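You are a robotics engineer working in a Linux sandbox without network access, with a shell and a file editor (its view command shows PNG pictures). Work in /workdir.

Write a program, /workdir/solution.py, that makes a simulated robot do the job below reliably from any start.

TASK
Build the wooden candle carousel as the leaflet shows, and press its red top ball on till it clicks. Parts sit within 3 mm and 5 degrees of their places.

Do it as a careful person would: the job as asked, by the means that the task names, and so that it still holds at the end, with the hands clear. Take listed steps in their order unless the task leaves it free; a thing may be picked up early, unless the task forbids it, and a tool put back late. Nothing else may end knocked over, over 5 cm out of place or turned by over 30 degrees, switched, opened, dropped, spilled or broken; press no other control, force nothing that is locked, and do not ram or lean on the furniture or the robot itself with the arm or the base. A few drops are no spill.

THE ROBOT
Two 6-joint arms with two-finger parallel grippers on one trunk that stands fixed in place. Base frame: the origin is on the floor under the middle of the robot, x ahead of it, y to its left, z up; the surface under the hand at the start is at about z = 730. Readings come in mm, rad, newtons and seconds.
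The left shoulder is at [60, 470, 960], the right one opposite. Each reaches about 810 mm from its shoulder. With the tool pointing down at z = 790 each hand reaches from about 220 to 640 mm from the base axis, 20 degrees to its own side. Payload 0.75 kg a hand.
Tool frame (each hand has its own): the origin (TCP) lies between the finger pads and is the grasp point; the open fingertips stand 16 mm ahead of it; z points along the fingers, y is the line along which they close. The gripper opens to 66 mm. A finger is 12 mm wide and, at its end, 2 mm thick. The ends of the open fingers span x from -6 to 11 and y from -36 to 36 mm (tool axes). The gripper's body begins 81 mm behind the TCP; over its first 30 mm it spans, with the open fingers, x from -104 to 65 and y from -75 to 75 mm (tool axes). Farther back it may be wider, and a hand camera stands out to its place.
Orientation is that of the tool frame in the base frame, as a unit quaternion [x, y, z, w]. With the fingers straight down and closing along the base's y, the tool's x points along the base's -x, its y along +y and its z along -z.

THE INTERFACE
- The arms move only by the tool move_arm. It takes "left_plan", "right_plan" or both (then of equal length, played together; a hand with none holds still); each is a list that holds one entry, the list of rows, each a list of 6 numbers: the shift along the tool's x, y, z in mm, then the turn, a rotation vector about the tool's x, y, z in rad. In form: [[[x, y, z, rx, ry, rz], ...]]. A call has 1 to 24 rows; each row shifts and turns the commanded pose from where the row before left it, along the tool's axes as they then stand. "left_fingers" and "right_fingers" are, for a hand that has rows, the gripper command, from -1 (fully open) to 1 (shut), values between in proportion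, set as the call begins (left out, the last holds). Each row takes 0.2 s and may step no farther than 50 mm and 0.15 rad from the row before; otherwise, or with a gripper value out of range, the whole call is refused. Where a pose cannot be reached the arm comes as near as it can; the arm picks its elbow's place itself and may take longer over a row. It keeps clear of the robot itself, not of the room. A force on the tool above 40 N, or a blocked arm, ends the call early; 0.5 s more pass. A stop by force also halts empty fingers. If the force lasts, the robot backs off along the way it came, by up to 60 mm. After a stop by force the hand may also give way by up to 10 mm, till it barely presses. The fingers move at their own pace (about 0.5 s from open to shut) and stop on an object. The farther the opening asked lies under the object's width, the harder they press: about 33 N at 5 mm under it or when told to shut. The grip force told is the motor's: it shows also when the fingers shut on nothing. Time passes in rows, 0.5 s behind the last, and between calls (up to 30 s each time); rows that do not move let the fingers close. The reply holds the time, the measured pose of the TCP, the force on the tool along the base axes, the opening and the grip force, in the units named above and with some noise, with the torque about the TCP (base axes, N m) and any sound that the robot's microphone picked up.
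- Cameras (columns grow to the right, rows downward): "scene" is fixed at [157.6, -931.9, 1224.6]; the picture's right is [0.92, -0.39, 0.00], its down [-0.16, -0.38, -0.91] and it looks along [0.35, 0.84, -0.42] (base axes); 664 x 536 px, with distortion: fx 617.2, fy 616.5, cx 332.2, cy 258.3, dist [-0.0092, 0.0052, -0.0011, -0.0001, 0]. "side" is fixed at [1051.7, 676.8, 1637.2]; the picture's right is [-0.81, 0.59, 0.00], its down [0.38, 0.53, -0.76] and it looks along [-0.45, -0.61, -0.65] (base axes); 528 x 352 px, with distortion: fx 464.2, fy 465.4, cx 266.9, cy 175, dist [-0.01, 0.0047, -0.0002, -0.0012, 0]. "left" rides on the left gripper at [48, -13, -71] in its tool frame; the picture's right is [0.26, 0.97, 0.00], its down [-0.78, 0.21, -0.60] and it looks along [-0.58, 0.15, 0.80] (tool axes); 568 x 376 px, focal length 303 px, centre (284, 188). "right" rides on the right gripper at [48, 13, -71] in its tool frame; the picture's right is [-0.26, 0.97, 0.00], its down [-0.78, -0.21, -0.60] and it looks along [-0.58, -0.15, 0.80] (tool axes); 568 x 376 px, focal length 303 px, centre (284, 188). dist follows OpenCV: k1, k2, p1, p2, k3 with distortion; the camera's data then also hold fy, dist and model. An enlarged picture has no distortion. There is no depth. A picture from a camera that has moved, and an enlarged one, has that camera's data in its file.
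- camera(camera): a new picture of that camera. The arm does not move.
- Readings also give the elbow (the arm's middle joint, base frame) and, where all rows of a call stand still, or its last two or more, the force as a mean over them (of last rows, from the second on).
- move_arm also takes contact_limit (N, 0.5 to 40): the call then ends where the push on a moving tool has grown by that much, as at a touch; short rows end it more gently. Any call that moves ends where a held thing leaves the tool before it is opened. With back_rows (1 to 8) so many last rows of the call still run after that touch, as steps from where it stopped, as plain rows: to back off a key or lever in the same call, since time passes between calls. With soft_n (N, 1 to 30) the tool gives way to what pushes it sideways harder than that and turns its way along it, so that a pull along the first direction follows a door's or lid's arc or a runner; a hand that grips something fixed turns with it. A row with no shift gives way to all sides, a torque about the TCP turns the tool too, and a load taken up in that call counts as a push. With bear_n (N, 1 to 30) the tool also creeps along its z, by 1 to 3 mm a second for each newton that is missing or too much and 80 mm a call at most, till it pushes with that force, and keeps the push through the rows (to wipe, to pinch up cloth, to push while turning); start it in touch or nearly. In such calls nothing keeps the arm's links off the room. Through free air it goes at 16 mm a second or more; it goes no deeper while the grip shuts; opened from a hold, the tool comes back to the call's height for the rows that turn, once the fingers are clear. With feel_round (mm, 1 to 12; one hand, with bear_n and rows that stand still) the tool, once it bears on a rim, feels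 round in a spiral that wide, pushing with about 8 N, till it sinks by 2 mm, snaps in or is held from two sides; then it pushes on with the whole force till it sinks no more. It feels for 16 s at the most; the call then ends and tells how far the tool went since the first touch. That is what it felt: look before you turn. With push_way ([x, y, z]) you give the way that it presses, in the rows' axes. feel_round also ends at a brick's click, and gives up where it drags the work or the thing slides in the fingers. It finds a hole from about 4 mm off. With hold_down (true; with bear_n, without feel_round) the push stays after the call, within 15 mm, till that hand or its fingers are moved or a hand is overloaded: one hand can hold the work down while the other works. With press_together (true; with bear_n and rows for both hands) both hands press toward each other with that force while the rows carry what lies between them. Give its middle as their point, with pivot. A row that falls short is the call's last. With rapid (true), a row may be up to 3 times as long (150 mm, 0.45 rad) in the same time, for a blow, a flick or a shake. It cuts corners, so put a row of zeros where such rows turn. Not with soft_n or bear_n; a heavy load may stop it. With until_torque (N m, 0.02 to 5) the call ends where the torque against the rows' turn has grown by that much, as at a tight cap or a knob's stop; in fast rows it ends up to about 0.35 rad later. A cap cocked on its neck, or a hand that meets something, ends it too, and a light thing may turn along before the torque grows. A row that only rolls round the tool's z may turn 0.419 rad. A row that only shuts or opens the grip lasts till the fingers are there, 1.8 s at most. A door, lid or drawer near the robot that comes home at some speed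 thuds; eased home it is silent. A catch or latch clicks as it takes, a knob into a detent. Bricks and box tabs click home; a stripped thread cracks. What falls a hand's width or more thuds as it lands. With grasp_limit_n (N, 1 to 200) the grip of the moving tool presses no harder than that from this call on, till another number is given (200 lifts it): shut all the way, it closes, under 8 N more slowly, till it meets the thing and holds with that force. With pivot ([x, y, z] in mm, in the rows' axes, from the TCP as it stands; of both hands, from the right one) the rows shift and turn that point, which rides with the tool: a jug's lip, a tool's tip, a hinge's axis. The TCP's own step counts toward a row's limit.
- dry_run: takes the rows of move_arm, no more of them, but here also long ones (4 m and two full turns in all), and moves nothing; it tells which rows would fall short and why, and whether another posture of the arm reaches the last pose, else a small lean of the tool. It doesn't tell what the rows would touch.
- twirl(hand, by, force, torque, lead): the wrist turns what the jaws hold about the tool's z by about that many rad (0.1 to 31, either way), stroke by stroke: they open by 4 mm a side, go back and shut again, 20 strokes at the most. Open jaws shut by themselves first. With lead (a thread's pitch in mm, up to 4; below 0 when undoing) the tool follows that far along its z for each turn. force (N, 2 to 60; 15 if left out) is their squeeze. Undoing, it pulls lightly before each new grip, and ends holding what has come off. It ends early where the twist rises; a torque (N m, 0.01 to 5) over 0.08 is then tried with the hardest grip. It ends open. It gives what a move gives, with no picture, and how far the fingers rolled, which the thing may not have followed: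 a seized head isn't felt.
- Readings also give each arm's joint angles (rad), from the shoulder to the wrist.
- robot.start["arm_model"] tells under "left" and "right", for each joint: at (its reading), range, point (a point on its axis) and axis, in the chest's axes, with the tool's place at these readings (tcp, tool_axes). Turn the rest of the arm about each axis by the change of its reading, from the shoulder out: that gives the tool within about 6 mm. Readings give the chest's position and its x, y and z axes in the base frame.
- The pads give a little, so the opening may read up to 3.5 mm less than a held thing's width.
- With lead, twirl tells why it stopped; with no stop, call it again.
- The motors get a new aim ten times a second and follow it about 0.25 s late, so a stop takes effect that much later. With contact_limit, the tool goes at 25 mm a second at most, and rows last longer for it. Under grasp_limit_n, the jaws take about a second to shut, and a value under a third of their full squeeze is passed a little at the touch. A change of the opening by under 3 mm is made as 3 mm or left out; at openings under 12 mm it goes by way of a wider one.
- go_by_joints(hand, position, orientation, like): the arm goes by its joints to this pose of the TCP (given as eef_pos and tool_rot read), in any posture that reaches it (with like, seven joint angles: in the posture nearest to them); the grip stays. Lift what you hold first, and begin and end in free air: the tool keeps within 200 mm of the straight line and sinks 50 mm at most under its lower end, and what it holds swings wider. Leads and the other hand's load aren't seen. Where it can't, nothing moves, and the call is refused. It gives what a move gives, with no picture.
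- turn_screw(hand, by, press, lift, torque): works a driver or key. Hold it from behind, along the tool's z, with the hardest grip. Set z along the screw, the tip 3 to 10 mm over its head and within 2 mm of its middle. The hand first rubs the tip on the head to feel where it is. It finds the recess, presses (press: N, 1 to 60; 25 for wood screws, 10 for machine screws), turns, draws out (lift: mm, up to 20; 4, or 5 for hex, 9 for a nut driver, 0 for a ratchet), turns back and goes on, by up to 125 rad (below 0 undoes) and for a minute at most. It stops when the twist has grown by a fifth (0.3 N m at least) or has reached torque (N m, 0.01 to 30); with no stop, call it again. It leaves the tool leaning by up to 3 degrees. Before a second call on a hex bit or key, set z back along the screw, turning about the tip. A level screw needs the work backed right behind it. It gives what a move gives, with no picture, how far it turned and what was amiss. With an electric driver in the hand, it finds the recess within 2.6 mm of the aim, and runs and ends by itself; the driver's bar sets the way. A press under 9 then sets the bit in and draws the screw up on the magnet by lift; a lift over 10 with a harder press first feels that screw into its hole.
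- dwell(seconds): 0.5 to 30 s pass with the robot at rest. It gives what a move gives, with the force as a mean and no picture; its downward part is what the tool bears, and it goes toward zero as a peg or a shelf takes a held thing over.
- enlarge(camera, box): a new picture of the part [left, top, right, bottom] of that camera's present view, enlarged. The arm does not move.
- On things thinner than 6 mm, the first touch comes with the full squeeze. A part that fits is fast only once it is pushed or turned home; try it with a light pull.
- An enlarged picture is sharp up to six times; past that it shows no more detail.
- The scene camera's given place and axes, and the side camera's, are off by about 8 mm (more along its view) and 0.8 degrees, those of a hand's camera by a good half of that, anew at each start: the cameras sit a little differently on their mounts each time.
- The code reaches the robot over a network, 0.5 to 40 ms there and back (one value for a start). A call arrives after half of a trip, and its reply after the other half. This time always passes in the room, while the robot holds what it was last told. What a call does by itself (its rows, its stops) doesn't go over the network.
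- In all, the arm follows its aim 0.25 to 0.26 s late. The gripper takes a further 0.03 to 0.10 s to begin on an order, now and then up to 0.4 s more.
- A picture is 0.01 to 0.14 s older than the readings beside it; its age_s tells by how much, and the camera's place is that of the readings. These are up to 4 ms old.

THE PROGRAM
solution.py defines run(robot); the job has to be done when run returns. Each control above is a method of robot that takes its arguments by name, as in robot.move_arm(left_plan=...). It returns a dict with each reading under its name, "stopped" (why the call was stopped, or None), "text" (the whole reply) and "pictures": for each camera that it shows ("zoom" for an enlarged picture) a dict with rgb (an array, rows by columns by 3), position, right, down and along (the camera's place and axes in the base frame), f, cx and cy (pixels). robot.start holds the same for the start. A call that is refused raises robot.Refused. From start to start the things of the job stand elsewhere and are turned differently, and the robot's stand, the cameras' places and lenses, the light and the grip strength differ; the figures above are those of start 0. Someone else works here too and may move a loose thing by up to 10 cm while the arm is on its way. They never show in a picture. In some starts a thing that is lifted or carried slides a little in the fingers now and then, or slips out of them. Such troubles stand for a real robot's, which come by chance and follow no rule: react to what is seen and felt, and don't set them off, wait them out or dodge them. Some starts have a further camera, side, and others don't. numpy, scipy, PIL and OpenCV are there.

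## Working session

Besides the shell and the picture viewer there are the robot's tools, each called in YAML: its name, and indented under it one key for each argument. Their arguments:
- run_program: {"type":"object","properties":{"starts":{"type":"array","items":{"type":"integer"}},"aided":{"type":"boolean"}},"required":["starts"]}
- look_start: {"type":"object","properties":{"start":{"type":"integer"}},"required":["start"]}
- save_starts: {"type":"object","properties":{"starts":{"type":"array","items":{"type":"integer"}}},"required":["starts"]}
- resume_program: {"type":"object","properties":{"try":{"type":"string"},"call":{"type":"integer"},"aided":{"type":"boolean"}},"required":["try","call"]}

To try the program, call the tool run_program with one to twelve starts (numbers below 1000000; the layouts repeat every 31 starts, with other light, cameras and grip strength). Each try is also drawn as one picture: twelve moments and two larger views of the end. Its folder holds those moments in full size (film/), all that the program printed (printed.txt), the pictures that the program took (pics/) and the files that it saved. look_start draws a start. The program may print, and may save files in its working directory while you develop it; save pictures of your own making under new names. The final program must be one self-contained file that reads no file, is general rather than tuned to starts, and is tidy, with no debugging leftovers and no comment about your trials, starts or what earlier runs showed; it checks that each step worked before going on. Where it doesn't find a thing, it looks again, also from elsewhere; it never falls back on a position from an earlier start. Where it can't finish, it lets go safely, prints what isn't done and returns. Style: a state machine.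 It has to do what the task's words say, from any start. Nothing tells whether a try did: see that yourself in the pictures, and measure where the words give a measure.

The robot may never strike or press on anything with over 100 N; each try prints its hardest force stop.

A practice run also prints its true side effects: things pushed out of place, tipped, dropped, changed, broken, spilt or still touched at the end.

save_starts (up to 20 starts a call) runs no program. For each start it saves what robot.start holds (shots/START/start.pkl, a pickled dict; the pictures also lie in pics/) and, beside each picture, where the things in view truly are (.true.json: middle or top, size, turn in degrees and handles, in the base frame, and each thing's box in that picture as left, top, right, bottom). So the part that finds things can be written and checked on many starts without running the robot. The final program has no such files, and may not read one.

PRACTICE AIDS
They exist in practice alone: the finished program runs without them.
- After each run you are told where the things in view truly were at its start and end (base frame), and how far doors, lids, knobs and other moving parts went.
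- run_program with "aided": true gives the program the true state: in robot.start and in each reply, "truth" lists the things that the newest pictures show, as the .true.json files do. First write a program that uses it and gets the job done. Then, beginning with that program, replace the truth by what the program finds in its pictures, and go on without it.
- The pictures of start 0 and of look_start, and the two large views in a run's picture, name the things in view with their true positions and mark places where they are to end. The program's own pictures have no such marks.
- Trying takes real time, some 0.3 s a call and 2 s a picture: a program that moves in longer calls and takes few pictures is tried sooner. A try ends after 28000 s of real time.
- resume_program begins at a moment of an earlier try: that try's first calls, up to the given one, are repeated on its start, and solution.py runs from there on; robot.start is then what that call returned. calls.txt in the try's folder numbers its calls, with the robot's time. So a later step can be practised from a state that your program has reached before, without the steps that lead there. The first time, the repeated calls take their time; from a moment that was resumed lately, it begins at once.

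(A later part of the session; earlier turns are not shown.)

```bash
cd /workdir; cat dev/g_room.py; cat dev/c_parts.py
```

```text
# ---------------------------------------------------------------- the room

FINGERS = {side: finger_shape(side) for side in (-1, 1)}
FURNITURE = {"stand tray": (-20, -252, 0), "rack tray": (-20, 252, 0), "leaflet": (172, 191, 0)}   # beside the base
TRAYS = ("stand tray", "rack tray")
SIGHT = unit([0, -0.27, 1])          # the direction in a hand's camera that the fingers leave free
FLAT = np.array([1, 1, 1e-3])        # spreads of a thing that stands on the table: shifts, and turns
UPRIGHT = np.array([1e-4, 1e-4, 1])
WAYS = [(12, 0.1, 44.0), (6, 0.1, 36.0), (5, 0.01, 18.0)]     # to travel: margin, widening and pace
ROTORS = {"turntable": 120 * DEG, "hub": 60 * DEG}      # what spins, and the turn that repeats it


class Room:
    """What is known of the things and the cameras, and the looking that keeps it up to date."""

    def __init__(self, robot):
        self.robot, self.sounds = robot, []
        self.arms = [Arm(robot, hand, self.sounds) for hand in HANDS]
        self.lenses = robot.start["pictures"]
        self.fixed, self.base, self.furniture, self.parts = [], None, {}, []

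    @property
    def clicked(self):
        """Whether the ball was heard to click on, and not to pop off since."""
        return bool(self.sounds) and self.sounds[-1] != "pop"

    def other(self, arm):
        return self.arms[1 - self.arms.index(arm)]

    def bodies(self):
        """Everything known, with what is held placed by its hand."""
        for arm in self.arms:
            if arm.held is not None:
                arm.held.T = arm.tool @ arm.grip
        return [self.base, *self.furniture.values(), *self.parts]

    def built(self, kind):
        """The built-in things of a kind."""
        return [self.base] if kind == "base" else [part for part in self.parts if part.name == kind and part.place]

    def riders(self, host):
        """The built-in parts that move with a thing."""
        direct = [part for part in self.parts if part.place and part.place.host == host.name]
        return direct + [rider for part in direct for rider in self.riders(part)]

    def fast_on(self, host):
        """The built-in parts that cannot turn apart from a thing."""
        return [part for part in self.parts if part.place and part.place.host == host.name and part.name not in ROTORS]

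    def lying_on(self, tray):
        """The loose parts on a tray."""
        return [part for part in self.parts if not part.place and all(part is not arm.held for arm in self.arms)
                and np.all(abs(apply(inv(tray.T), part.middle))[:2] < [150, 130])]

    def spin(self, rotor, angle):
        """Notes that a rotor has turned."""
        Prior(rotor, 0, 0, riders=self.riders(rotor)).put(nudged(rotor.T, np.r_[0, 0, 0, angle * Z], rotor.p))

    def askew(self, rotor):
        """How far a rotor is turned from how the leaflet shows it."""
        return wrap(heading(inv(self.base.T) @ rotor.T) - ROTORS[rotor.name] / 2, ROTORS[rotor.name])

    def seat(self, place):
        """The pose of a part in this place."""
        return self.built(place.host)[0].T @ place.T

    def seated(self, part):
        """The pose of a built-in part if it sat true in its place, turned as it is."""
        seat = self.seat(part.place)
        return seat @ spin(heading(inv(seat) @ part.T))

    def leeway(self, rotor, rocking, turning, without=None):
        """How far a rotor may have stirred on its seat, with what sits fast on it. The frame holds the turntable upright."""
        steadied = rotor.name == "turntable" and self.built("frame")
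        rocking = 0.003 if steadied else rocking
        prior = Prior(rotor, 0.5 + 10 * rocking, [rocking, rocking, turning], rotor.p, riders=[p for p in self.fast_on(rotor) if p is not without])
        prior.T = self.seated(rotor) if steadied else pose(self.seat(rotor.place)[:3, 3], rotor.T[:3, :3])
        return prior

    def sits(self, part, place):
        """Whether a part sits in a place. A vane droops in its slot, and the hub rocks under the vanes."""
        local = inv(self.seat(place)) @ part.T
        lean = {"vane": 7.5, "hub": 5.5}.get(part.name, 4.0) * DEG
        return np.linalg.norm(local[:3, 3]) < 2.6 and angle_between(local[:3, 2], Z) < lean

    def take_stock(self):
        """Tells anew, from their poses, which parts sit in their places."""
        for part in self.parts:
            part.place = None
        for place in PLACES:
            for part in self.parts:
                if part.name == place.kind and self.built(place.host) and self.sits(part, place):
                    part.place = place
                    break

    def open_places(self):
        return [place for place in PLACES if all(part.place is not place for part in self.parts)]

    def racked(self, part):
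        """Whether a part is a vane that stands in its rack."""
        tray, holders = HOLDERS["vane"]
        apart = np.linalg.norm((self.furniture[tray].T @ np.array(holders))[:, :3, 3] - part.p, axis=1)
        return part.name == "vane" and part.up[2] > 0.98 and apart.min() < 5

    def floor(self, points, margin=0.0):
        """The height of the table or the tray under each point."""
        height = np.full(len(points), TABLE)
        for name in TRAYS:
            local = abs(apply(inv(self.furniture[name].T), points))
            height[np.maximum(local[:, 0] - 150, local[:, 1] - 130) < margin + 1] += TRAY_TOP
        height[np.linalg.norm((points - self.base.p)[:, :2], axis=1) < 90] += BASE_TOP
        return height

    def travel(self, arm, goal, width=None, alone=False, ways=WAYS):
        """Takes an arm to a posture by the widest way that is free. If it is to be alone there, the other arm makes room."""
        other, opening = self.other(arm), max(arm.width, width or 0)
        if not np.all(np.isfinite(goal)):
            raise Blocked(f"the {arm.hand} arm cannot reach there")
        if alone and (cdist(arm.points(goal, OPEN), other.points(other.q, OPEN)) - RADII - RADII[:, None]).min() < 45:
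            self.travel(other, REST)
        arm.touch_up = np.eye(4)
        for margin, widening, pace in ways:
            path = Space(self, arm).route(goal, opening, margin, widening)
            if path is not None:
                note("narrow way", margin) if margin < 12 else 0  #dev
                return arm.follow(path, min(pace, 32.0) if arm.hold else pace, **({} if width is None else arm.opening(width)))
            if alone and abs(other.q - REST).max() > 0.1:
                self.travel(other, REST)
        raise Blocked(f"no free way for the {arm.hand} arm")

    def come_clear(self, arm):
        """Frees a hand that has stopped close to something: an empty one opens and backs off, a full one rises."""
        if arm.hold is None and Space(self, arm).clearance(arm.q, arm.width) < 4:
            arm.fingers(min(arm.width + 12, OPEN), 3)
            arm.withdraw(arm.tool @ pose(-30 * Z), 8.0)
        for _ in range(3):
            if arm.hold and Space(self, arm).clearance(arm.q, arm.width, apply(arm.grip, arm.held.shape.skin)) < 3:
                arm.withdraw(shifted(arm.tool, 20 * Z), 5.0)

    def keep_still(self):
        """Reads the arms anew till they have come to rest, which may be some time after a move."""
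        for _ in range(5):
            before, reply = [arm.tool[:3, 3] for arm in self.arms], self.robot.dwell(seconds=0.5)
            for arm in self.arms:
                arm.read(reply)
            note("   crept", _, max(np.linalg.norm(arm.tool[:3, 3] - at) for arm, at in zip(self.arms, before)))  #dev
            if all(np.linalg.norm(arm.tool[:3, 3] - at) < 0.5 for arm, at in zip(self.arms, before)):
                break

    # ---- pictures

    def shoot(self, camera, middle=None, radius=None):
        """A view from a camera: all that it sees, or enlarged round a point."""
        lens = self.lenses[camera.name]
        at = half = np.array(lens["rgb"].shape[1::-1]) / 2
        if middle is not None:
            local = apply(inv(camera.T), middle)
            whole, half = 2 * half, half * np.clip(lens["f"] * radius / local[2] / half[1], 1 / 6, 1)
            at = np.clip([lens["cx"], lens["cy"]] + lens["f"] * local[:2] / local[2], half, whole - half)
        box = np.r_[at - half, at + half].round().astype(int).tolist()
        picture = self.robot.enlarge(camera=camera.name, box=box)["pictures"]["zoom"]
        return View(picture, camera, np.vstack([arm.spheres() for arm in self.arms]))

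    def framed(self, camera, point):
        lens, local = self.lenses[camera.name], apply(inv(camera.T), point)
        return np.all(abs(lens["f"] * local[:2]) < np.multiply([lens["cx"], lens["cy"]], local[2]))

    def in_sight(self, eye, points, spheres, bodies):
        """The share of the points that no sphere and no body hides from an eye."""
        rays, to = points - eye, spheres[:, :3] - eye
        along = np.clip(rays @ to.T / np.sum(rays ** 2, 1)[:, None], 0, 1)
        apart = np.linalg.norm(along[..., None] * rays[:, None] - to, axis=2) - spheres[:, 3]
        hidden = (apart[:, np.linalg.norm(to, axis=1) > 25] < 1).any(1)
        for body in bodies:
            back = inv(body.T)
            hidden |= body.shape.hides(apply(back, eye), apply(back, points), 1.0)
        return 1 - hidden.mean()

    def fixed_views(self, middle, radius, points, without=()):
        """Enlarged views, and priors, from those fixed cameras that can see enough of the points."""
        spheres = np.vstack([arm.spheres() for arm in self.arms])
        bodies = [b for b in self.bodies() if b not in without]
        views, priors = [], []
        for fixed in self.fixed:
            if self.framed(fixed, middle) and self.in_sight(fixed.p, points, spheres, bodies) > 0.4:
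                camera = Body(fixed.name, None, fixed.T)
                views.append(self.shoot(camera, middle, radius))
                priors.append(Prior(camera, 0.4, 0.002, self.base.p))
        return views, priors

    def viewpoints(self, arm, target, distances, elevations):
        """Postures in which the arm's camera looks at a target; with the eye's place and the strain of each."""
        distance, elevation, azimuth, roll = grid(distances, np.multiply(elevations, DEG), np.arange(24) * 15 * DEG, np.arange(8) * 45 * DEG)
        eyes = target + polar(distance * np.cos(elevation), azimuth, distance * np.sin(elevation))
        R = axis_turn(2, azimuth) @ axis_turn(1, -np.pi / 2 - elevation) @ axis_turn(2, roll) @ swing(SIGHT, Z)
        q = arm.solve(pose(eyes, R) @ inv(arm.mount))
        strain = arm.strain(q)
        keep = np.isfinite(strain)
        return q[keep], eyes[keep], strain[keep]

    # ---- getting to know the room

    def find_mount(self, arm):
        """Finds where a hand's camera sits, from the outlines of the fingers."""
        camera = Body(arm.hand, None, arm.mount)
        prior = Prior(camera, 4.5, 0.008)
        for width in (OPEN, 24, OPEN):
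            if abs(arm.width - width) > 2:
                arm.fingers(width, 3)
            view = View(self.robot.camera(camera=arm.hand)["pictures"][arm.hand], camera)
            fingers = [Body("finger", shape, pose(side * arm.width / 2 * Y)) for side, shape in FINGERS.items()]
            if camera.spread is None:
                hunt([view], fingers, prior, fingers, 3000)
            refine([view], fingers, [prior], fingers, (10, 6, 3))
            prior = Prior(camera, 0, 0)
            prior.root = np.linalg.cholesky(camera.spread * 2)
        arm.mount = camera.T
        note("mount", agreement([view], fingers, fingers)[0])  #dev
        return agreement([view], fingers, fingers)[0]

    def find_base(self, camera):
        """Finds the base, the trays and the leaflet with a fixed camera, and tells how well they agree."""
        guess = np.array([480, -70, TABLE])
        self.base = Body("base", SHAPES["base"], pose(guess))
        self.furniture = {name: Body(name, SHAPES[name], pose(guess + at)) for name, at in FURNITURE.items()}
        bodies, given = self.bodies(), camera.T.copy()
        wide = self.shoot(camera)
        hunt([wide], bodies, Prior(camera, [70, 90, 4], [0.005, 0.005, 0.04], guess), draws=8000)
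        hunt([wide], [self.base], Prior(camera, [10, 10, 2], [0.003, 0.003, 0.03], guess))
        fit = self.place_camera(camera)
        step, about = step_between(camera.T, given, camera.p) * [1, 1, 0, 0, 0, 1], camera.p
        for body in [camera] + bodies:
            body.T = nudged(body.T, step, about)
        return fit

    def place_camera(self, camera):
        """Fits a fixed camera to the base, and tells how well it agrees."""
        close, bodies = self.shoot(camera, self.base.middle, 125), self.bodies()
        for shift, tilt in (([12, 12, 45], 0.016), ([2, 2, 25], 0.016)):
            prior = Prior(camera, shift, tilt, self.base.p, camera.T[:3, :3])
            hunt([close], [self.base], prior, bodies, 4000)
            refine([close], [self.base], [prior], bodies, (10, 5, 3))
        note("camera", camera.name, agreement([close], [self.base], bodies)[0])  #dev
        return agreement([close], [self.base], bodies)[0]

    def follow(self, body, riders, enough):
        """Finds the base or a tray again, with what it bears, if too few of their edges show where they were.

        Tells whether they are seen to have stayed."""
        views, bodies = [self.shoot(camera, body.middle, 260) for camera in self.fixed], self.bodies()
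        group, before = [body, *riders], body.T
        best = (agreement(views, group, bodies)[0] + 0.05, before)
        for angle in np.array([0, -25, 25, -50, 50]) * DEG:
            if best[0] < enough:
                Prior(body, 0, 0, riders=riders).put(before @ spin(angle))
                for shift, tilt in ((55, 0.12), (6, 0.05)):
                    prior = Prior(body, shift * FLAT, tilt * UPRIGHT, riders=riders)
                    hunt(views, group, prior, bodies, 4000)
                refine(views, group, [prior], bodies)
                share, length = agreement(views, group, bodies)
                best = max(best, (share * (share > FOUND and length > 300), body.T), key=first)
        Prior(body, 0, 0, riders=riders).put(best[1])
        note("follow", body.name, best[0], miss(body.T, before, body.p))  #dev
        return best[0] > FOUND and abs(apply(body.T, body.shape.skin) - apply(before, body.shape.skin)).max() < 2

    def follow_base(self):
        return self.follow(self.base, self.riders(self.base), SURE)

    def fixed_survey(self):
        """Views of the whole table from the fixed cameras."""
        return [self.shoot(camera, apply(self.base.T, [20, y, 40]), 210) for camera in self.fixed for y in (-260, 0, 260)]

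    def place_furniture(self, views):
        bodies = self.bodies()
        for body in self.furniture.values():
            hunt(views, [body], Prior(body, 9 * FLAT, 0.025 * UPRIGHT), bodies)
        self.adjust(views)

    def adjust(self, views):
        """Fits the cameras of the views, the furniture and the loose parts together."""
        bodies = self.bodies()
        priors = [Prior(camera, 3, 0.006, self.base.p) for camera in dict.fromkeys(view.camera for view in views)]
        priors += [Prior(body, 4, 0.015) if name == "leaflet" else Prior(body, 4 * FLAT, 0.015 * UPRIGHT)
                   for name, body in self.furniture.items()]
        refine(views, bodies, priors + [Prior(part, 1.5, 0.03) for part in self.parts], bodies, (6, 3, 3))

    def overlook(self, arm, target):
        """Takes a hand high over a place, in a new posture, and returns its views from there."""
        q, eyes, cost = self.viewpoints(arm, target, [300, 380], [50, 65, 80])
        cost += (eyes[:, 2] < 1020) * 10 + 0.1 * abs(q - arm.q).max(1)
        for earlier in arm.outlooks:
            cost += 1.5 * np.exp(-np.sum(((q - earlier) / [0.5, 1, 1, 0.7, 1, 1.5]) ** 2, 1))
        space = Space(self, arm)
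        for k in np.argsort(cost)[:200]:
            if arm.points(q[k], OPEN)[:, 2].min() > 945 and space.clearance(q[k], OPEN) > 15:
                self.travel(arm, q[k], OPEN)
                break
        self.keep_still()
        arm.outlooks.append(arm.q)
        prior, bodies = arm.camera(), self.bodies()
        views = [self.shoot(prior.body), self.shoot(prior.body, target, 140)]
        hunt(views[:1], bodies, prior, bodies, 4000)
        refine(views, bodies, [prior], bodies, (8, 5, 3, 3))
        if agreement(views[:1], bodies, bodies)[0] < 0.4:
            return []
        arm.sighted(prior)
        return views


# ---------------------------------------------------------------- the things (mm)
# Each part's frame has z up as it is built in, with the origin at its foot; a
# vane's origin is where its peg meets its stem, with x toward the blade.

THIRDS = np.arange(3) * 120 * DEG
SIXTHS = np.arange(6) * 60 * DEG
TABLE, TRAY_TOP, BASE_TOP = 730.0, 8.0, 16.0
SOCKET_RING, CUP_RING, PEG_RING, SLOT_RING = 58.0, 75.0, 26.0, 17.85


def arc(r, z, radius, start, stop, n=4):
    return [(r + radius * np.cos(a), z + radius * np.sin(a)) for a in np.linspace(start, stop, n + 1) * DEG]


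def mirrored(points, axis):
    """The points together with their images in the plane across an axis."""
    return np.vstack([points, np.multiply(points, 1 - 2 * axis)])


def base_shape():
    shape = Shape().lathe([(0, 0)] + arc(88.6, 6.4, 6.4, -90, -22.5, 3) + [(95, 6.4, ANY)]
                          + arc(88.4, 9.4, 6.6, 0, 90) + [(0, 16)], WOOD, sides=200)
    shape.lathe([(13, 16), (11.9, 16), (11.9, 28), (4.4, 28), (3.2, 26.8), (3.2, 23)], BRASS)
    for a in THIRDS:
        shape.lathe([(11, 16, ANY), (9.95, 16), (9.95, 28), (5.15, 28), (4.2, 27, ANY), (4.2, 23)], WOOD, polar(SOCKET_RING, a))
        shape.lathe([(11.8, 16), (14.45, 17.8), (9.75, 17.8), (9.75, 29), (8.35, 29), (7.3, 28), (7.3, 24)], BRASS,
                    polar(CUP_RING, a + np.pi))
    return shape.done()


def turntable_shape():
    shape = Shape().lathe([(0, 0), (2, 0), (3, 1), (3, 10.2)], ANY, sides=24)
    shape.lathe([(0, 10.2)] + arc(38.4, 11.7, 1.5, -90, 0, 3) + arc(38.4, 16.3, 1.5, 0, 90, 3) + [(0, 17.8)], WHITE, sides=120)
    shape.lathe([(5, 17.8), (5, 153.8), (2.8, 153.8, ANY), (2.8, 179.5, ANY), (1.8, 180.5, ANY), (0, 180.5)], WOOD,
                sides=32, crease=60 * DEG)
    for a in THIRDS:
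        shape.lathe([(2.95, 17.8), (2.95, 24), (2, 25), (0, 25)], WOOD, polar(PEG_RING, a), sides=24, crease=60 * DEG)
    return shape.done()


def tree_shape():
    tiers = [(10, 11.1), (11, 11.7), (7.65, 23.5), (10.1, 23.55), (5.45, 34.5), (8.2, 34.55), (3.3, 45.5), (5.4, 45.55), (0, 59)]
    return Shape().lathe([(0, 0, ANY), (7.8, 0, ANY), (7.8, 11.1)] + tiers, GREEN).done()


def post_shape():
    lower = [(0, 0), (3, 0), (4, 1), (4, 9.55), (7.05, 9.55), (7.05, 14.5), (7.05, 17.5), (7.05, 21.9),
             (5.1, 24.9), (6.8, 29.1), (5.1, 33.2), (6.4, 51.8), (7.15, 70.5)]
    profile = lower + [(r, 144 - z) for r, z in lower[::-1]]
    for band in (5, 12, 19):
        profile[band] += (ANY,)
    return Shape().lathe(profile, WOOD, sides=32, crease=60 * DEG).done()


def frame_shape():
    shape = Shape().lathe([(7.15, 0), (16, 0), (16, 10), (7.15, 10), (6, 9)], WOOD, sides=60)
    for a in THIRDS:
        shape.lathe([(5.65, 0), (12, 0), (12, 10), (5.65, 10), (4.5, 9)], WOOD, polar(SOCKET_RING, a), sides=60)
        shape.bar((9, -7.9, 0), (51, 7.9, 10), 0.5, WOOD, spin(a))
        shape.patch(apply(spin(a), [(19, -2, 10), (43, -2, 10), (43, 2, 10), (19, 2, 10)]), Z, ANY, WOOD)
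    level = shape.edges[:, :3] * [1, 1, 0] + 5 * Z
    holes = np.array([0 * Z] + [polar(SOCKET_RING, a) for a in THIRDS]) + 5 * Z
    by_hole = np.linalg.norm(level[:, None] - holes, axis=2).min(1) < 7.4
    shape.edges = shape.edges[~shape.inside(level, -0.7).any(1) | by_hole | (shape.edges[:, 14] == ANY)]
    return shape.done()


def candle_shape():
    return Shape().lathe([(0, 0), (6, 0), (6.95, 1), (6.95, 61.8), (2, 69.8), (0, 69.8)], RED, crease=60 * DEG).done()


def hub_shape():
    shape = Shape().lathe([(0, 0), (26, 0), (27, 1), (27, 17), (26, 18), (2.9, 18, BLACK), (2.9, 13)], RED, sides=100, crease=60 * DEG)
    for a in SIXTHS:
        shape.patch(apply(spin(a), [(12.65, -3.2, 18), (23.05, -3.2, 18), (23.05, 3.2, 18), (12.65, 3.2, 18)]), Z, ANY, RED)
    return shape.done()


def vane_shape():
    shape = Shape().bar((-5, -6.1, 0), (40.3, 6.1, 9.4), 0.5, WOOD).bar((-5, -3, -11.35), (5, 3, 1), 0.5, WOOD)
    outline = [(x, y, 1.1) for x, y in [(34.6, 7.95)] + arc(90.4, 11.2, 8.1, 0, 100, 5)]
    return shape.solid(apply(pose(4.8 * Z, turn(27 * DEG * X)), mirrored(mirrored(outline, Y), Z)), WOOD).done()


def ball_shape():
    return Shape().lathe([(0, 0), (7.05, 0), (7.05, 13.1)] + arc(0, 21.4, 10.9, -45, 90, 15), RED, crease=60 * DEG).done()


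def tray_shape():
    shape = Shape().bar((-150, -130, 0), (150, 130, TRAY_TOP), 1.0, ANY, pitch=2.0)
    shape.skin = shape.skin[:0]                        # clearance takes a tray's board as a raised floor
    return shape


def stand_tray_shape():
    """The tray in which the candles, the posts and the turntable stand, beside the frame's rails."""
    shape = tray_shape()
    for at in [(x, y) for x in (-110, -45) for y in (-80, 0, 80)]:
        shape.lathe([(10, 8), (10, 18.5), (0, 18.5)], ANY, at, sides=24)
    shape.lathe([(14, 8), (14, 19), (0, 19)], ANY, (90, -75), sides=24)
    for x in (40, 100):
        shape.bar((x - 3, -16, 8), (x + 3, 120, 16), 0.3, ANY)
    return shape.done()


def rack_tray_shape():
    """The tray with the rack for the vanes and the pegs for the trees."""
    shape = tray_shape()
    shape.bar((-138, 95, 8), (138, 113, 24), 0.3, ANY).bar((-138, 26, 8), (138, 32, 20), 0.3, ANY)
    for at in [(45, -100), (45, -45), (105, -72)]:
        shape.lathe([(2.5, 8), (2.5, 12.5), (0, 12.5)], ANY, at, sides=12)
    return shape.done()


def leaflet_shape():
    return Shape().bar((0, -213, -3), (300, 213, 0), 0.3, WHITE, pose(2 * Z, turn(-61.5 * DEG * Y)), pitch=2.5).done()


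SHAPES = {"base": base_shape(), "turntable": turntable_shape(), "tree": tree_shape(), "post": post_shape(),
          "frame": frame_shape(), "candle": candle_shape(), "hub": hub_shape(), "vane": vane_shape(),
          "ball": ball_shape(), "stand tray": stand_tray_shape(), "rack tray": rack_tray_shape(),
          "leaflet": leaflet_shape()}
```

```bash
cd /workdir; cat dev/j_skill.py
```

```text
# ---------------------------------------------------------------- looking closely

SWINGS = [(0, 0.25), (0.4, 0), (0, 0.5), (0.9, 0), (1.5, 0)]       # of a held part: between the pads, and about its own x


class Look:
    """Pictures of a part and a spot by it from the fixed cameras and some hands, and what they tell."""

    def __init__(self, room, arms, part, spot):
        room.keep_still()
        self.room, self.part, self.bodies = room, part, room.bodies()
        before_look(room, arms, part, spot)  #dev
        self.others = [body for body in self.bodies if body is not part and all(body is not arm.held for arm in room.arms)]
        radius = part.shape.radius + np.linalg.norm(part.middle - spot) / 3 + 25
        self.views, self.cameras = room.fixed_views((2 * part.middle + spot) / 3, radius, apply(part.T, part.shape.skin[::5]), [part])
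        self.wide, self.hands = list(self.views), {arm: arm.camera() for arm in arms}
        for arm in sorted(arms, key=lambda arm: arm.held is not part):
            prior = self.hands[arm]
            wide = room.shoot(prior.body)
            locate(wide, self.others + [part] * (arm.held is not part), prior, self.bodies, np.any(arm.touch_up != np.eye(4)))
            if arm.held is part:
                part.T = prior.body.T @ inv(arm.mount) @ arm.grip
            self.views += [wide] + [room.shoot(prior.body, spot, 45)] * bool(room.framed(prior.body, spot))
            self.wide.append(wide)
            self.cameras.append(prior)

    def fit(self, *priors):
        """Fits the part within the first of its priors that serves, and all else with it; tells whether it is there."""
        room, part, best = self.room, self.part, (-1, None, None)
        rotors = [rotor for rotor in room.built("turntable") + room.built("hub") if rotor is not part]
        for rotor in rotors:
            rocked, before = room.leeway(rotor, 0.06, 0.15, part), rotor.T
            share, length = agreement(self.views, rocked.group, self.bodies)
            if share < 0.8:
                hunt(self.wide, rocked.group, rocked, self.bodies, 1600)
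                refine(self.views, rocked.group, [rocked], self.bodies, (10, 5))
                if (agreement(self.views, rocked.group, self.bodies)[0] - share) * length < 40:
                    rocked.put(before)
        for prior in priors:
            hunt(self.wide, prior.group, prior, self.bodies, 1600)
            refine(self.views, prior.group, [prior], self.bodies, (10, 5))
            share = agreement(self.views, prior.group, self.bodies)[0]
            best = max(best, (share - 0.05 * (prior is not priors[0]), part.T, prior), key=first)
            if best[0] > SURE:
                break
        prior = best[2]
        prior.put(best[1])
        work = [Prior(room.base, FLAT, 0.015 * UPRIGHT, riders=[rider for rider in room.fast_on(room.base) if rider is not part])]
        work += [room.leeway(rotor, 0.01, 0.06, part) for rotor in rotors]
        for tray in map(room.furniture.get, TRAYS):
            work.append(Prior(tray, 0.5 * FLAT, 0.003 * UPRIGHT, riders=[rider for rider in room.lying_on(tray) if rider is not part]))
        refine(self.views, self.others + [part], self.cameras + work + [prior], self.bodies, (8, 4, 3))
        looked(self)  #dev
        if agreement(self.views, prior.group, self.bodies)[0] < FOUND:
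            return False
        if self.belied([room.base]) and not room.follow_base():
            raise Setback("the base is no longer where it was")
        for arm, camera in self.hands.items():
            own = [view for view in self.wide if view.camera is camera.body]
            if agreement(own, self.others + [part], self.bodies)[0] > FOUND:
                arm.sighted(camera)
            if arm.held is part:
                arm.hold.T = inv(part.T) @ arm.tool
        return True

    def fit_held(self, arm):
        """Finds the part where it now lies between the fingers, also if it has slid or swung there."""
        part, before = self.part, self.part.T
        tool = before @ arm.hold.T
        pad, axes = apply(tool, arm.hold.pad), tool[:3, :3]
        priors = [Prior(part, [2, 1.5, 2], [0.025, 0.06, 0.025], pad, axes)]
        for swung, rolled in [(0, 0)] + [(side * a, side * b) for a, b in SWINGS for side in (-1, 1)]:
            part.T = nudged(before, np.r_[0, 0, 0, swung * axes[:, 1] + rolled * before[:3, 0]], pad)
            priors.append(Prior(part, [7, 2, 7], [0.06, 0.2, 0.06], pad, axes))
        part.T = before
        if not self.fit(*priors):
            raise Setback(f"the {part.name} is not in the {arm.hand} hand as it should be")

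    def right_way_up(self, arm):
        right_way_up(self.views, self.part, self.bodies)
        arm.hold.T = inv(self.part.T) @ arm.tool

    def raised(self, tray, spot):
        """Whether a tray has been drawn up from the table at a spot. If it has only slid, that is noted."""
        before, group = tray.T, [tray] + self.room.lying_on(tray)
        flat = agreement(self.wide, group, self.bodies)[0]
        if flat > 0.78:
            return False
        prior = Prior(tray, [2, 2, 1], [0.035, 0.035, 0.01], tray.p + 130 * unit((tray.p - spot) * FLAT), riders=group[1:])
        hunt(self.wide, group, prior, self.bodies, 2400)
        refine(self.wide, group, [prior], self.bodies, (10, 5))
        step = step_between(before, tray.T, spot) * (agreement(self.wide, group, self.bodies)[0] > flat + 0.08)
        note("raised?", flat, agreement(self.wide, group, self.bodies)[0], step[:3].round(1))  #dev
        prior.put(nudged(before, step * [1, 1, 0, 0, 0, 1], spot))
        return step[2] > 3.5

    def belied(self, bodies):
        """Those of the bodies that the pictures should show well, and that none of them does."""
        gone = []
        for body in bodies:
            shares, lengths = np.array([agreement([view], [body], self.bodies) for view in self.wide]).T
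            if lengths.sum() > body.shape.radius * 2 + 100 and shares @ lengths < GONE * lengths.sum():
                gone += [body] * bool(np.all(shares[lengths > 100] < SURE))
        return gone


def watch(room, arm, spot, points, tools):
    """Takes a hand to where its camera sees the points by a spot, clear of the other at work. Tells if it could."""
    worker = room.other(arm)
    busy = np.vstack([np.c_[worker.points(q, OPEN / 2), RADII] for q in worker.solve(np.array(tools))])
    q, eyes, cost = room.viewpoints(arm, spot + 8 * Z, [150, 200, 270], [10, 25, 40, 55])
    camera = Body(arm.hand, None, arm.tool @ arm.mount)
    if angle_between(spot - camera.p, camera.T[:3, :3] @ SIGHT) < 0.2:
        q, eyes, cost = np.vstack([q, arm.q]), np.vstack([eyes, camera.p]), np.r_[cost, -0.5]
    across = unit((eyes - spot)[:, :2]) @ unit(((tools[0] @ worker.mount)[:3, 3] - spot)[:2])
    cost += np.linalg.norm(eyes - spot, axis=1) / 200 + 0.6 * across ** 2 + 0.15 * abs(q - arm.q).max(1)
    order = np.argsort(cost)[:400]
    space = Space(room, arm)
    space.spheres = busy[np.isfinite(busy).all(1)]
    order = order[space.clearance(q[order], arm.width) > 18]
    bodies = [body for body in room.bodies() if body is not worker.held]
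    seen = {}
    for k in order:
        eye = tuple(eyes[k].round())
        if eye not in seen:
            seen[eye] = room.in_sight(eyes[k], points, busy[:len(RADII)], bodies)
        cost[k] += 4 * (1 - seen[eye])
    for k in order[np.argsort(cost[order])][:5]:
        try:
            if np.any(q[k] != arm.q):
                room.travel(arm, q[k], ways=WAYS[:1])
            return True
        except Blocked:
            continue
    return False


# ---------------------------------------------------------------- handling

def approach(room, hold):
    """Brings the open fingers round a part that lies, sits or is held out, steering by the cameras."""
    arm, part, other = hold.arm, hold.part, room.other(hold.arm)
    passed = other.held is part
    room.bodies()
    room.travel(arm, arm.solve(hold.tool @ pose(-STAND_OFF * Z)), hold.opened, alone=not passed)
    look = Look(room, [arm, other] if passed else [arm], part, apply(hold.tool, hold.pad))
    if passed:
        look.fit_held(other)
    elif not look.fit(Prior(part, 1.5, 0.02), Prior(part, [5, 5, 2], 0.08)):
        raise Setback(f"the {part.name} is no longer where it was")
    pad = apply(hold.tool, hold.pad)
    arm.reach(hold.tool @ pose(-18 * Z), pad - 18 * hold.tool[:3, 2], 2.5)
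    arm.reach(hold.tool, pad, 1.2)
    note("at grasp", miss(arm.tool, hold.tool, pad))  #dev


def grasp(room, hold):
    approach(room, hold)
    hold.arm.fingers(0, 4)
    note("width", hold.arm.width, "of", hold.width)  #dev
    if not hold.width - 5 < hold.arm.width < hold.width + 2.5:
        let_go(room, hold)
        raise Setback(f"the {hold.arm.hand} hand missed the {hold.part.name}")


def let_go(room, hold):
    """Opens a hand and draws it back from a part."""
    arm = hold.arm
    room.bodies()
    arm.hold = None
    arm.fingers(hold.opened, 3)
    arm.glide(arm.tool @ pose(-STAND_OFF * Z), 8.0)


def lift(room, hold):
    """Raises a grasped part out of where it lay, and sees that it has come alone and how it hangs in the hand.

    A vane is rocked on the way out, as its peg binds in the rack when it is drawn the least bit askew."""
    arm, part, start = hold.arm, hold.part, hold.arm.tool
    arm.hold, part.place = hold, None
    spot, share, racked = part.p, np.linspace(0, 1, 25)[1:], room.racked(part)
    if racked:
        rocking = np.c_[1.8 * np.sin(8 * np.pi * share), 0.8 * np.minimum(2 * share, 1), 1.2 * np.sin(6 * np.pi * share)] * DEG
        arm.follow(arm.solve(nudged(start, np.c_[np.outer(15 * share, Z), rocking @ part.T[:3, :3].T], spot - 5 * Z)), 0.9, False)
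    else:
        arm.glide(shifted(start, 15 * Z), 4.0)
    look = Look(room, [arm], part, part.middle + 15 * Z)
    stuck, expected = racked and look.raised(room.furniture["rack tray"], spot), part.p
    if not stuck:
        look.fit_held(arm)
    if stuck or racked and part.p[2] < expected[2] - 5:
        arm.glide(start, 4.0, free=False)
        let_go(room, hold)
        raise Setback(f"the {part.name} sticks in its holder")
    look.right_way_up(arm)
    arm.glide(shifted(arm.tool, (LIFT - 15) * Z), 10.0)


def hand_over(room, hold, posture, onward):
    """Passes a part from one hand to the other."""
    room.travel(hold.arm, posture, alone=True)
    grasp(room, onward)
    onward.arm.hold = onward
    let_go(room, hold)
    look = Look(room, room.arms, hold.part, hold.part.middle)
    look.fit_held(onward.arm)
    look.right_way_up(onward.arm)


def lay_down(room, hold):
    """Lays a held part on a tray."""
    arm, part, tool = hold.arm, hold.part, best_lay(room, hold)
    lowest = apply(tool @ arm.grip, part.shape.skin)[:, 2].min()
    room.travel(arm, arm.solve(shifted(tool, LIFT * Z)), alone=True)
    room.bodies()
    with suppress(Setback):
        Look(room, [arm], part, part.middle).fit(Prior(part, 2, 0.05))
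    arm.glide(shifted(arm.tool, (lowest - apply(part.T, part.shape.skin)[:, 2].min()) * Z), 4.0, free=False)
    let_go(room, hold)


def turn_rotor(room, rotor, angle, hold):
    """Turns the turntable or the hub. A vane is only cradled, so that the hand cannot lift it from its slot."""
    arm, sweep = hold.arm, angle
    room.travel(room.other(arm), REST)
    if hold.part.name == "vane":
        approach(room, hold)
        arm.fingers(hold.width + 2.5, 3)
        sweep += np.sign(angle) * 1.25 / np.linalg.norm((apply(arm.tool, hold.pad) - rotor.p)[:2])
    else:
        grasp(room, hold)
    steps = np.outer(np.linspace(0, sweep, 25)[1:], np.r_[0, 0, 0, Z])
    arm.follow(arm.solve(nudged(arm.tool, steps, rotor.p)), 6.0)
    room.spin(rotor, angle)
    let_go(room, hold)
    if not Look(room, [arm], rotor, rotor.middle).fit(room.leeway(rotor, 0.03, 0.1), room.leeway(rotor, 0.03, 0.35)):
        raise Setback(f"the {rotor.name} is not turned as it should be")
    note("EV turned", angle / DEG, [room.askew(r) / DEG for r in room.built("turntable") + room.built("hub")])  #dev


def press_ball(room, ball):
    """Presses on the ball from above, ever harder, till it clicks."""
    arm, rest = best_press(room, ball)
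    room.travel(arm, arm.solve(shifted(rest @ pose(-25 * Z), 15 * Z)), PARTED, alone=True)
    before = ball.middle
    if not Look(room, [arm], ball, ball.middle).fit(Prior(ball, 1.5, 0.04)):
        raise Setback("the ball is no longer where it was")
    rest, top = shifted(rest, ball.middle - before), apply(ball.T, 31 * Z)
    arm.reach(shifted(rest, 8 * Z), top + 8 * Z, 2.0)
    arm.reach(shifted(rest, 2.5 * Z), top + 2.5 * Z, 1.0)
    for force in (3, 7, 11, 15, 19, 23, 27, 31):
        if not room.clicked and np.linalg.norm(apply(arm.tool @ inv(rest), top) - top) < 6:
            arm.push(-force * Z, top)
            note("press", force, miss(arm.tool, rest, top))  #dev
    arm.glide(shifted(arm.tool, 25 * Z), 6.0)
    if not room.clicked:
        raise Setback("the ball does not click")


FEET = {"frame": polar(SOCKET_RING, THIRDS), "vane": np.array([[-5.0, 0, -11], [5, 0, -11]])}     # what has to find a hole
PUSHES = {"tree": [], "vane": [2, 4], "ball": [2, 4]}                                           # what it is given where it sticks (N)


class Fitting:
    """Builds the part in a hand into a place, with the other hand looking on."""

    def __init__(self, room, arm, place, turned):
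        self.room, self.arm, self.place, self.turned = room, arm, place, turned
        self.hold, self.part, self.eyes = arm.hold, arm.held, [arm]
        self.feet = FEET.get(place.kind, np.zeros((1, 3)))
        self.pushes = list(PUSHES.get(place.kind, [3, 6, 12, 22]))
        self.enough = 2.5 if place.kind in ("tree", "ball") else 1.0       # from this height it drops home

    def target(self, height):
        """The part's pose at a height over its place, upright even while what bears it rocks."""
        seat = self.room.seat(self.place) @ pose(height * Z) @ self.turned
        return pose(seat[:3, 3], swing(seat[:3, 2], Z) @ seat[:3, :3])

    def tool(self, height):
        return self.target(height) @ self.hold.T

    def foot(self, height):
        return apply(self.target(height), self.feet.mean(0))

    def misses(self):
        self.room.bodies()
        return apply(inv(self.room.seat(self.place) @ self.turned) @ self.part.T, self.feet) - self.feet

    @property
    def aside(self):
        return np.linalg.norm(self.misses()[:, :2], axis=1).max()

    @property
    def height(self):
        return self.misses()[:, 2].mean()

    @property
    def home(self):
        return self.height < self.enough and self.aside < 2

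    @property
    def astray(self):
        """Whether the part has swung so far in the fingers that the way in has to be planned anew."""
        postures = self.arm.solve(np.array([self.tool(0), self.tool(self.place.depth + 4)]))
        return angle_between(self.part.up, Z) > 9 * DEG or not np.isfinite(self.arm.strain(postures)).all()

    def look(self):
        Look(self.room, self.eyes, self.part, self.foot(self.place.gates[-1])).fit_held(self.arm)
        note("  seen", miss(self.part.T, self.target(self.height), self.foot(self.height)), self.aside, self.height, "host tilt", angle_between(self.room.seat(self.place)[:3, 2], Z) / DEG)  #dev

    def step(self, height, free):
        self.arm.edge(self.tool(height), self.foot(height), free)
        self.room.keep_still()
        note("  step", height, self.aside, self.height)  #dev

    def arrive(self):
        room, arm, top = self.room, self.arm, self.place.depth + HOVER
        room.travel(arm, arm.solve(self.tool(top)), alone=True)
        mouth = self.foot(self.place.gates[-1])
        points = mouth + np.vstack([polar(7, SIXTHS, z) for z in (2, 10, 20)])
        tools = [self.tool(self.place.depth), self.tool(top), self.tool(0), self.tool(0) @ pose(-STAND_OFF * Z)]
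        if watch(room, room.other(arm), mouth, points, tools):
            self.eyes = room.arms
        room.sounds.clear()

    def slack(self, gate):
        """How far aside the part may be at a gate: more once it has begun to enter."""
        return 0.7 if self.height > gate - 1.5 else 1.4

    def thread(self, gate):
        """Brings the part in line just over a gate; if it was seen close to that, goes on through."""
        near = self.height < gate + 7 and self.aside < 2
        for _ in range(6):
            if self.height > gate + 5.5:
                self.step(max(self.height - 8, gate + 3), True)
        for _ in range(4):
            if self.aside > self.slack(gate):
                self.step(np.clip(self.height, gate + 2, gate + 4), self.height > gate + 1)
        for _ in range(3):
            if near and self.aside < self.slack(gate) + 0.6 and self.height > gate - 2.5:
                self.step(min(self.height - 4, gate - 3.5), False)

    def sink(self):
        """Lowers the threaded part, and pushes it where it sticks."""
        stalls = 0
        while stalls < 2 and self.height > self.enough and self.aside < 2.5:
            before = self.height
            self.step(max(before - 4, self.enough - 2), False)
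            stalls += self.height > before - 0.7
        if self.pushes and not self.home and (stalls == 2 or self.height <= self.enough):
            note("push", self.pushes[0])  #dev
            self.arm.push(-self.pushes.pop(0) * Z, self.foot(self.height))

    def run(self):
        self.arrive()
        for _ in range(16):
            self.look()
            gates = [gate for gate in self.place.gates if gate < self.height + 2.5]
            if self.home:
                return
            if self.astray:
                raise Setback(f"the {self.part.name} has shifted in the hand")
            if gates or self.aside > 2.5:
                self.thread(max(gates, default=self.place.gates[-1]))
            else:
                self.sink()
        raise Setback(f"the {self.part.name} does not go in")

    def leave(self):
        """Lets go, and checks that the part sits and that the rest has stayed."""
        room, part = self.room, self.part
        let_go(room, self.hold)
        part.place = self.place
        look = Look(room, self.eyes, part, part.p)
        there = look.fit(Prior(part, 1.5, 0.04), Prior(part, 4, 0.15))
        note("built", miss(inv(room.seat(self.place) @ self.turned) @ part.T, np.eye(4), np.zeros(3)), there)  #dev
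        if not there or not room.sits(part, self.place):
            raise Setback(f"the {part.name} does not sit in its place")
        for other in look.belied(room.riders(room.base)):
            raise Setback(f"a {other.name} is no longer where it was")
```

```bash
cd /workdir; cat dev/k_job.py; cat dev/f_space.py
```

```text
# ---------------------------------------------------------------- the job

# Rounds of places to look at, beside the base and for the left hand; the right hand takes their mirror images.
OUTLOOKS = [[(-20, 180, 0), (90, 300, 0), (-110, 300, 0), (60, 60, 0)],
            [(-170, 120, 0), (-60, 430, 0), (150, 150, 0), (-40, 30, 0)],
            [(-170, 380, 0), (120, 430, 0), (200, 20, 0), (0, 250, 0)]]
ASKEW = {"post": 2.2 * DEG, "ball": 2.2 * DEG, None: 3 * DEG}      # before these steps, and at the end, the rotors are set straight
PATIENCE = 7                  # setbacks in a row, and turns of a rotor, before it stops trying
HANDOVERS = 3                 # of one part, before it is laid down instead


class Job:
    """The state machine: each state does its step, checks it, and names the next state."""

    def __init__(self, robot):
        self.room, self.state = Room(robot), "survey"
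        self.plan = None                               # what the next state is to carry out
        self.setback = None                            # the latest thing that went wrong
        self.setbacks = self.turns = self.best = 0     # counted since the work last got further than ever
        self.handovers = 0                             # since the latest part was taken up
        self.spurned = []                              # poses of the tool from which a grasp has failed
        self.surveyed = self.inspected = False

    def run(self):
        while self.state:
            checkpoint(self)  #dev
            try:
                self.state = getattr(self, self.state)()
            except Exception as setback:
                note("SETBACK", setback); trace(setback)  #dev
                self.setback, self.setbacks = setback, self.setbacks + 1
                self.state = "give_up" if self.setbacks > PATIENCE else "recover" if self.surveyed else "survey"

    def look_from_above(self, outlooks):
        room, views = self.room, []
        for arm, side in zip(room.arms, (1, -1)):
            for x, y, z in outlooks:
                views += room.overlook(arm, apply(room.base.T, [x, side * y, z]))
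            room.travel(arm, REST, OPEN)
        return views

    # ---- states

    def survey(self):
        """Finds where the cameras, the base and the trays are."""
        room = self.room
        for arm in room.arms:
            if room.find_mount(arm) < GONE:
                raise Setback(f"the {arm.hand} camera does not show the fingers")
            arm.follow(np.linspace(arm.q, REST, 10))
        cameras = [Body(name, None, picture_pose(picture)) for name, picture in room.lenses.items() if name not in HANDS]
        leading = cameras.pop(self.setbacks % len(cameras))
        if room.find_base(leading) < GONE:
            raise Setback("the base is not to be found")
        room.fixed = [leading] + [camera for camera in cameras if room.place_camera(camera) > GONE]
        room.place_furniture(room.fixed_survey())
        self.surveyed = True
        return "search"

    def search(self):
        """Looks the table over, and from further places as long as a part is missing."""
        room, latest = self.room, []
        for arm in room.arms:
            room.travel(arm, REST, OPEN)
        room.follow_base()
        for tray in TRAYS:
            room.follow(room.furniture[tray], room.lying_on(room.furniture[tray]), FOUND)
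        fixed = room.fixed_survey()
        Search(room, fixed).check_holders()
        for outlooks, enough in zip(OUTLOOKS, np.linspace(SURE, FOUND + 0.05, len(OUTLOOKS))):
            earlier, latest = latest, self.look_from_above(outlooks)
            search = Search(room, fixed + earlier + latest)
            search.review()
            missing = search.run(enough)
            note("missing", missing)  #dev
            if not missing:
                break
        return "choose"

    def choose(self):
        """Picks the next step of the leaflet, and the way to do it."""
        room, places = self.room, self.room.open_places()
        kind = places[0].kind if places else None
        if len(PLACES) - len(places) > self.best:
            self.best, self.setbacks, self.turns, self.spurned = len(PLACES) - len(places), 0, 0, []
        if kind is None and not room.clicked:
            return "press"
        for rotor in room.built("hub") + room.built("turntable"):
            if abs(room.askew(rotor)) > ASKEW.get(kind, np.inf) and self.plan_turn(rotor, -room.askew(rotor)):
                return "turn"
        if kind is None:
            return "finish" if self.inspected else "inspect"
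        self.inspected = False
        loose = [part for part in room.parts if part.name == kind and not part.place]
        if not loose:
            raise Setback(f"a {kind} is not to be found")
        cost, self.plan, angle = Planner(room, kind, self.turns < PATIENCE).best_pick(loose, self.spurned)
        note("plan", kind, cost, self.plan and self.plan.arm.hand, self.plan and tilt_of(self.plan), angle / DEG)  #dev
        if self.plan is None:
            raise Setback(f"no way to take the {kind}")
        return "turn" if angle and self.plan_turn(room.built(places[0].host)[0], angle) else "fetch"

    def plan_turn(self, rotor, angle):
        angle, hold = best_stroke(self.room, rotor, angle) if self.turns < PATIENCE else (0, None)
        if hold is not None:
            self.plan, self.turns = (rotor, angle, hold), self.turns + 1
        return hold is not None

    def turn(self):
        turn_rotor(self.room, *self.plan)
        self.inspected = False
        return "choose"

    def fetch(self):
        self.spurned, self.handovers = self.spurned + [self.plan.tool], 0
        grasp(self.room, self.plan)
        lift(self.room, self.plan)
        return "carry"

    def carry(self):
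        """Decides where the held part goes next, now that it is seen how it lies in the hand."""
        room = self.room
        arm = next(arm for arm in room.arms if arm.held)
        planner = Planner(room, arm.held.name)
        cost, place, turned = planner.best_seat(arm)
        _, hold, posture, onward = planner.best_handover([(0, arm.hold)], min(cost, DETOUR_COST))
        note("carry", cost, _, hold and tilt_of(onward))  #dev
        if hold is not None and self.handovers < HANDOVERS:
            self.plan, self.handovers = (hold, posture, onward), self.handovers + 1
            return "hand_over"
        if cost > DETOUR_COST:
            return "put_aside"
        self.plan = Fitting(room, arm, place, turned)
        return "fit"

    def hand_over(self):
        hand_over(self.room, *self.plan)
        return "carry"

    def fit(self):
        self.plan.run()
        self.plan.leave()
        return "choose"

    def press(self):
        press_ball(self.room, self.room.built("ball")[0])
        self.inspected = False
        return "choose"

    def put_aside(self):
        """Lays down what is held, to take it anew."""
        for arm in self.room.arms:
            if arm.hold:
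                kind = arm.held.name
                lay_down(self.room, arm.hold)
                raise Setback(f"the {kind} had to be laid down")

    def recover(self):
        """Gets the hands free after a setback, and finds out what they still hold."""
        room = self.room
        room.keep_still()
        for arm in room.arms:
            if arm.hold and arm.width < arm.hold.width - 6:
                room.parts.remove(arm.held)
                arm.hold = None
        if isinstance(self.setback, Stopped):
            self.setback.arm.retreat()
        for arm in sorted(room.arms, key=lambda arm: arm.hold is not None):
            room.come_clear(arm)
        for arm in room.arms:
            if arm.hold:
                room.follow_base()
                if self.setbacks % 3 == 0:
                    return "put_aside"
                Look(room, [arm], arm.held, arm.held.middle).fit_held(arm)
                return "carry"
        return "choose" if isinstance(self.setback, Blocked) and self.setbacks % 3 else "search"

    def inspect(self):
        """Looks the finished carousel over."""
        room = self.room
        views = self.look_from_above([(0, 30, 150), (0, 30, 60)])
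        Search(room, views + [room.shoot(camera, apply(room.base.T, 100 * Z), 130) for camera in room.fixed]).review()
        self.inspected = True
        if room.open_places():
            raise Setback(f"a {room.open_places()[0].kind} does not sit in its place")
        return "choose"

    def finish(self):
        for arm in self.room.arms:
            self.room.travel(arm, REST, OPEN)
        print("The carousel is built, and its top ball has clicked on.")

    def give_up(self):
        """Lets go of what is held, clears the hands and tells what is left to do."""
        room = self.room
        for arm in room.arms if self.surveyed else ():
            for step in (lambda: arm.hold and lay_down(room, arm.hold), lambda: room.come_clear(arm), lambda: room.travel(arm, REST)):
                try:
                    step()
                except Exception as setback:
                    print("Could not clear the", arm.hand, "hand:", setback)
        print(f"Stopped, as {self.setback}. Not built in:", ", ".join(place.kind for place in room.open_places()))


def run(robot):
    Job(robot).run()


# ---------------------------------------------------------------- free space

REST = np.array([0.0, -0.55, 1.65, 0.0, 1.5, 0.0])
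ROBOT_STAND = np.column_stack(grid(np.arange(0, 161, 20), np.arange(-600, 601, 20), [790, 835]))
# Far from the fingertips the hand's place is less sure, so a gap there counts for less.
SURENESS = 1 / (1 + np.r_[np.linalg.norm(HAND_SPHERES[:, :3] - TIP * Z, axis=1), [250] * (len(RADII) - len(HAND_SPHERES))] / 100)


class Space:
    """The room as it stands, for one arm to move in."""

    def __init__(self, room, arm, without=(), mind_other_arm=True):
        self.room, self.arm = room, arm
        other = room.other(arm)
        bodies = [b for b in room.bodies() if b is not arm.held and b not in without]
        self.cloud = cKDTree(np.vstack([apply(b.T, b.shape.skin) for b in bodies] + [ROBOT_STAND]))
        self.spheres = other.spheres() if mind_other_arm else np.c_[other.points(REST, OPEN), RADII]

    def gaps(self, points, radii):
        """How far spheres lie from the things, the table and the other arm."""
        flat, radii = points.reshape(-1, 3), np.broadcast_to(radii, points.shape[:-1]).ravel()
        gap = np.minimum(self.cloud.query(flat, distance_upper_bound=90)[0], flat[:, 2] + 1 - self.room.floor(flat, radii))
        near = cdist(flat, self.spheres[-16:, :3]).min(1) < 260
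        if near.any():
            gap[near] = np.minimum(gap[near], (cdist(flat[near], self.spheres[:, :3]) - self.spheres[:, 3]).min(1))
        return (gap - radii).reshape(points.shape[:-1])

    def clearance(self, q, width, load=None):
        """The least gap (mm) round the arm, and round the points of a load in its tool's frame, in each posture."""
        points = self.arm.points(q, width)
        gap = (self.gaps(points, RADII) * SURENESS).min(-1)
        bracket, forearm = points[..., len(HAND_SPHERES) - 14:len(HAND_SPHERES) - 4, None, :], points[..., None, -9:-5, :]
        gap = np.minimum(gap, np.linalg.norm(bracket - forearm, axis=-1).min((-1, -2)) - 48)
        if load is not None:
            gap = np.minimum(gap, self.gaps(apply(self.arm.touch_up @ self.arm.model(q, self.arm.errors), load), 2.0).min(-1))
        return gap

    def route(self, goal, width, margin, widening):
        """Postures that lead from the arm's present one to the goal with a margin (mm), or None.

        From an end that is tighter than the margin, the gap has to widen at least at the given rate."""
        arm = self.arm
        load = None if arm.held is None else apply(arm.grip, arm.held.shape.skin[::4])
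        nodes = [arm.q, goal, REST]
        for q in (arm.q, goal, (arm.q + goal) / 2):
            T = arm.model(q, arm.errors)
            nodes += [q + lift * np.array([0, -1, bend, 0, 0, 0]) for lift in (0.15, 0.35, 0.6) for bend in (0, 1)]
            nodes += [arm.solve(shifted(T, d)) for d in (50 * Z, 110 * Z, -60 * T[:3, 2], 60 * (Z - T[:3, 2]))]
        nodes = np.array(nodes[:2] + [q for q in nodes[2:] if np.isfinite(arm.strain(q))])
        gaps = self.clearance(nodes, width, load)
        keep = (gaps > margin) | (np.arange(len(nodes)) < 2)
        nodes, needs = nodes[keep], np.minimum(gaps[keep] - 1.0, margin)
        places = arm.model(nodes, arm.errors)[:, :3, 3]
        lengths = np.maximum(cdist(places, places), 300 * cdist(nodes, nodes, "chebyshev")) + 25
        clear = set()
        while True:
            total, previous = dijkstra(lengths, indices=0, return_predecessors=True)
            if np.isinf(total[1]):
                return None
            chain_back = [1]
            while chain_back[-1]:
                chain_back.append(previous[chain_back[-1]])
            for a, b in zip(chain_back[1:], chain_back):
                share, gain = np.linspace(0, 1, int(lengths[a, b] / 10)), widening * lengths[a, b]
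                need = np.minimum(np.minimum(needs[a] + share * gain, needs[b] + (1 - share) * gain), margin)
                if (a, b) not in clear and np.any(self.clearance(nodes[a] + np.outer(share, nodes[b] - nodes[a]), width, load) < need):
                    lengths[a, b] = lengths[b, a] = np.inf
                    break
                clear.add((a, b))
            else:
                stops = nodes[chain_back[::-1]]
                return np.vstack([np.linspace(a, b, 12)[1:] for a, b in zip(stops, stops[1:])])
```

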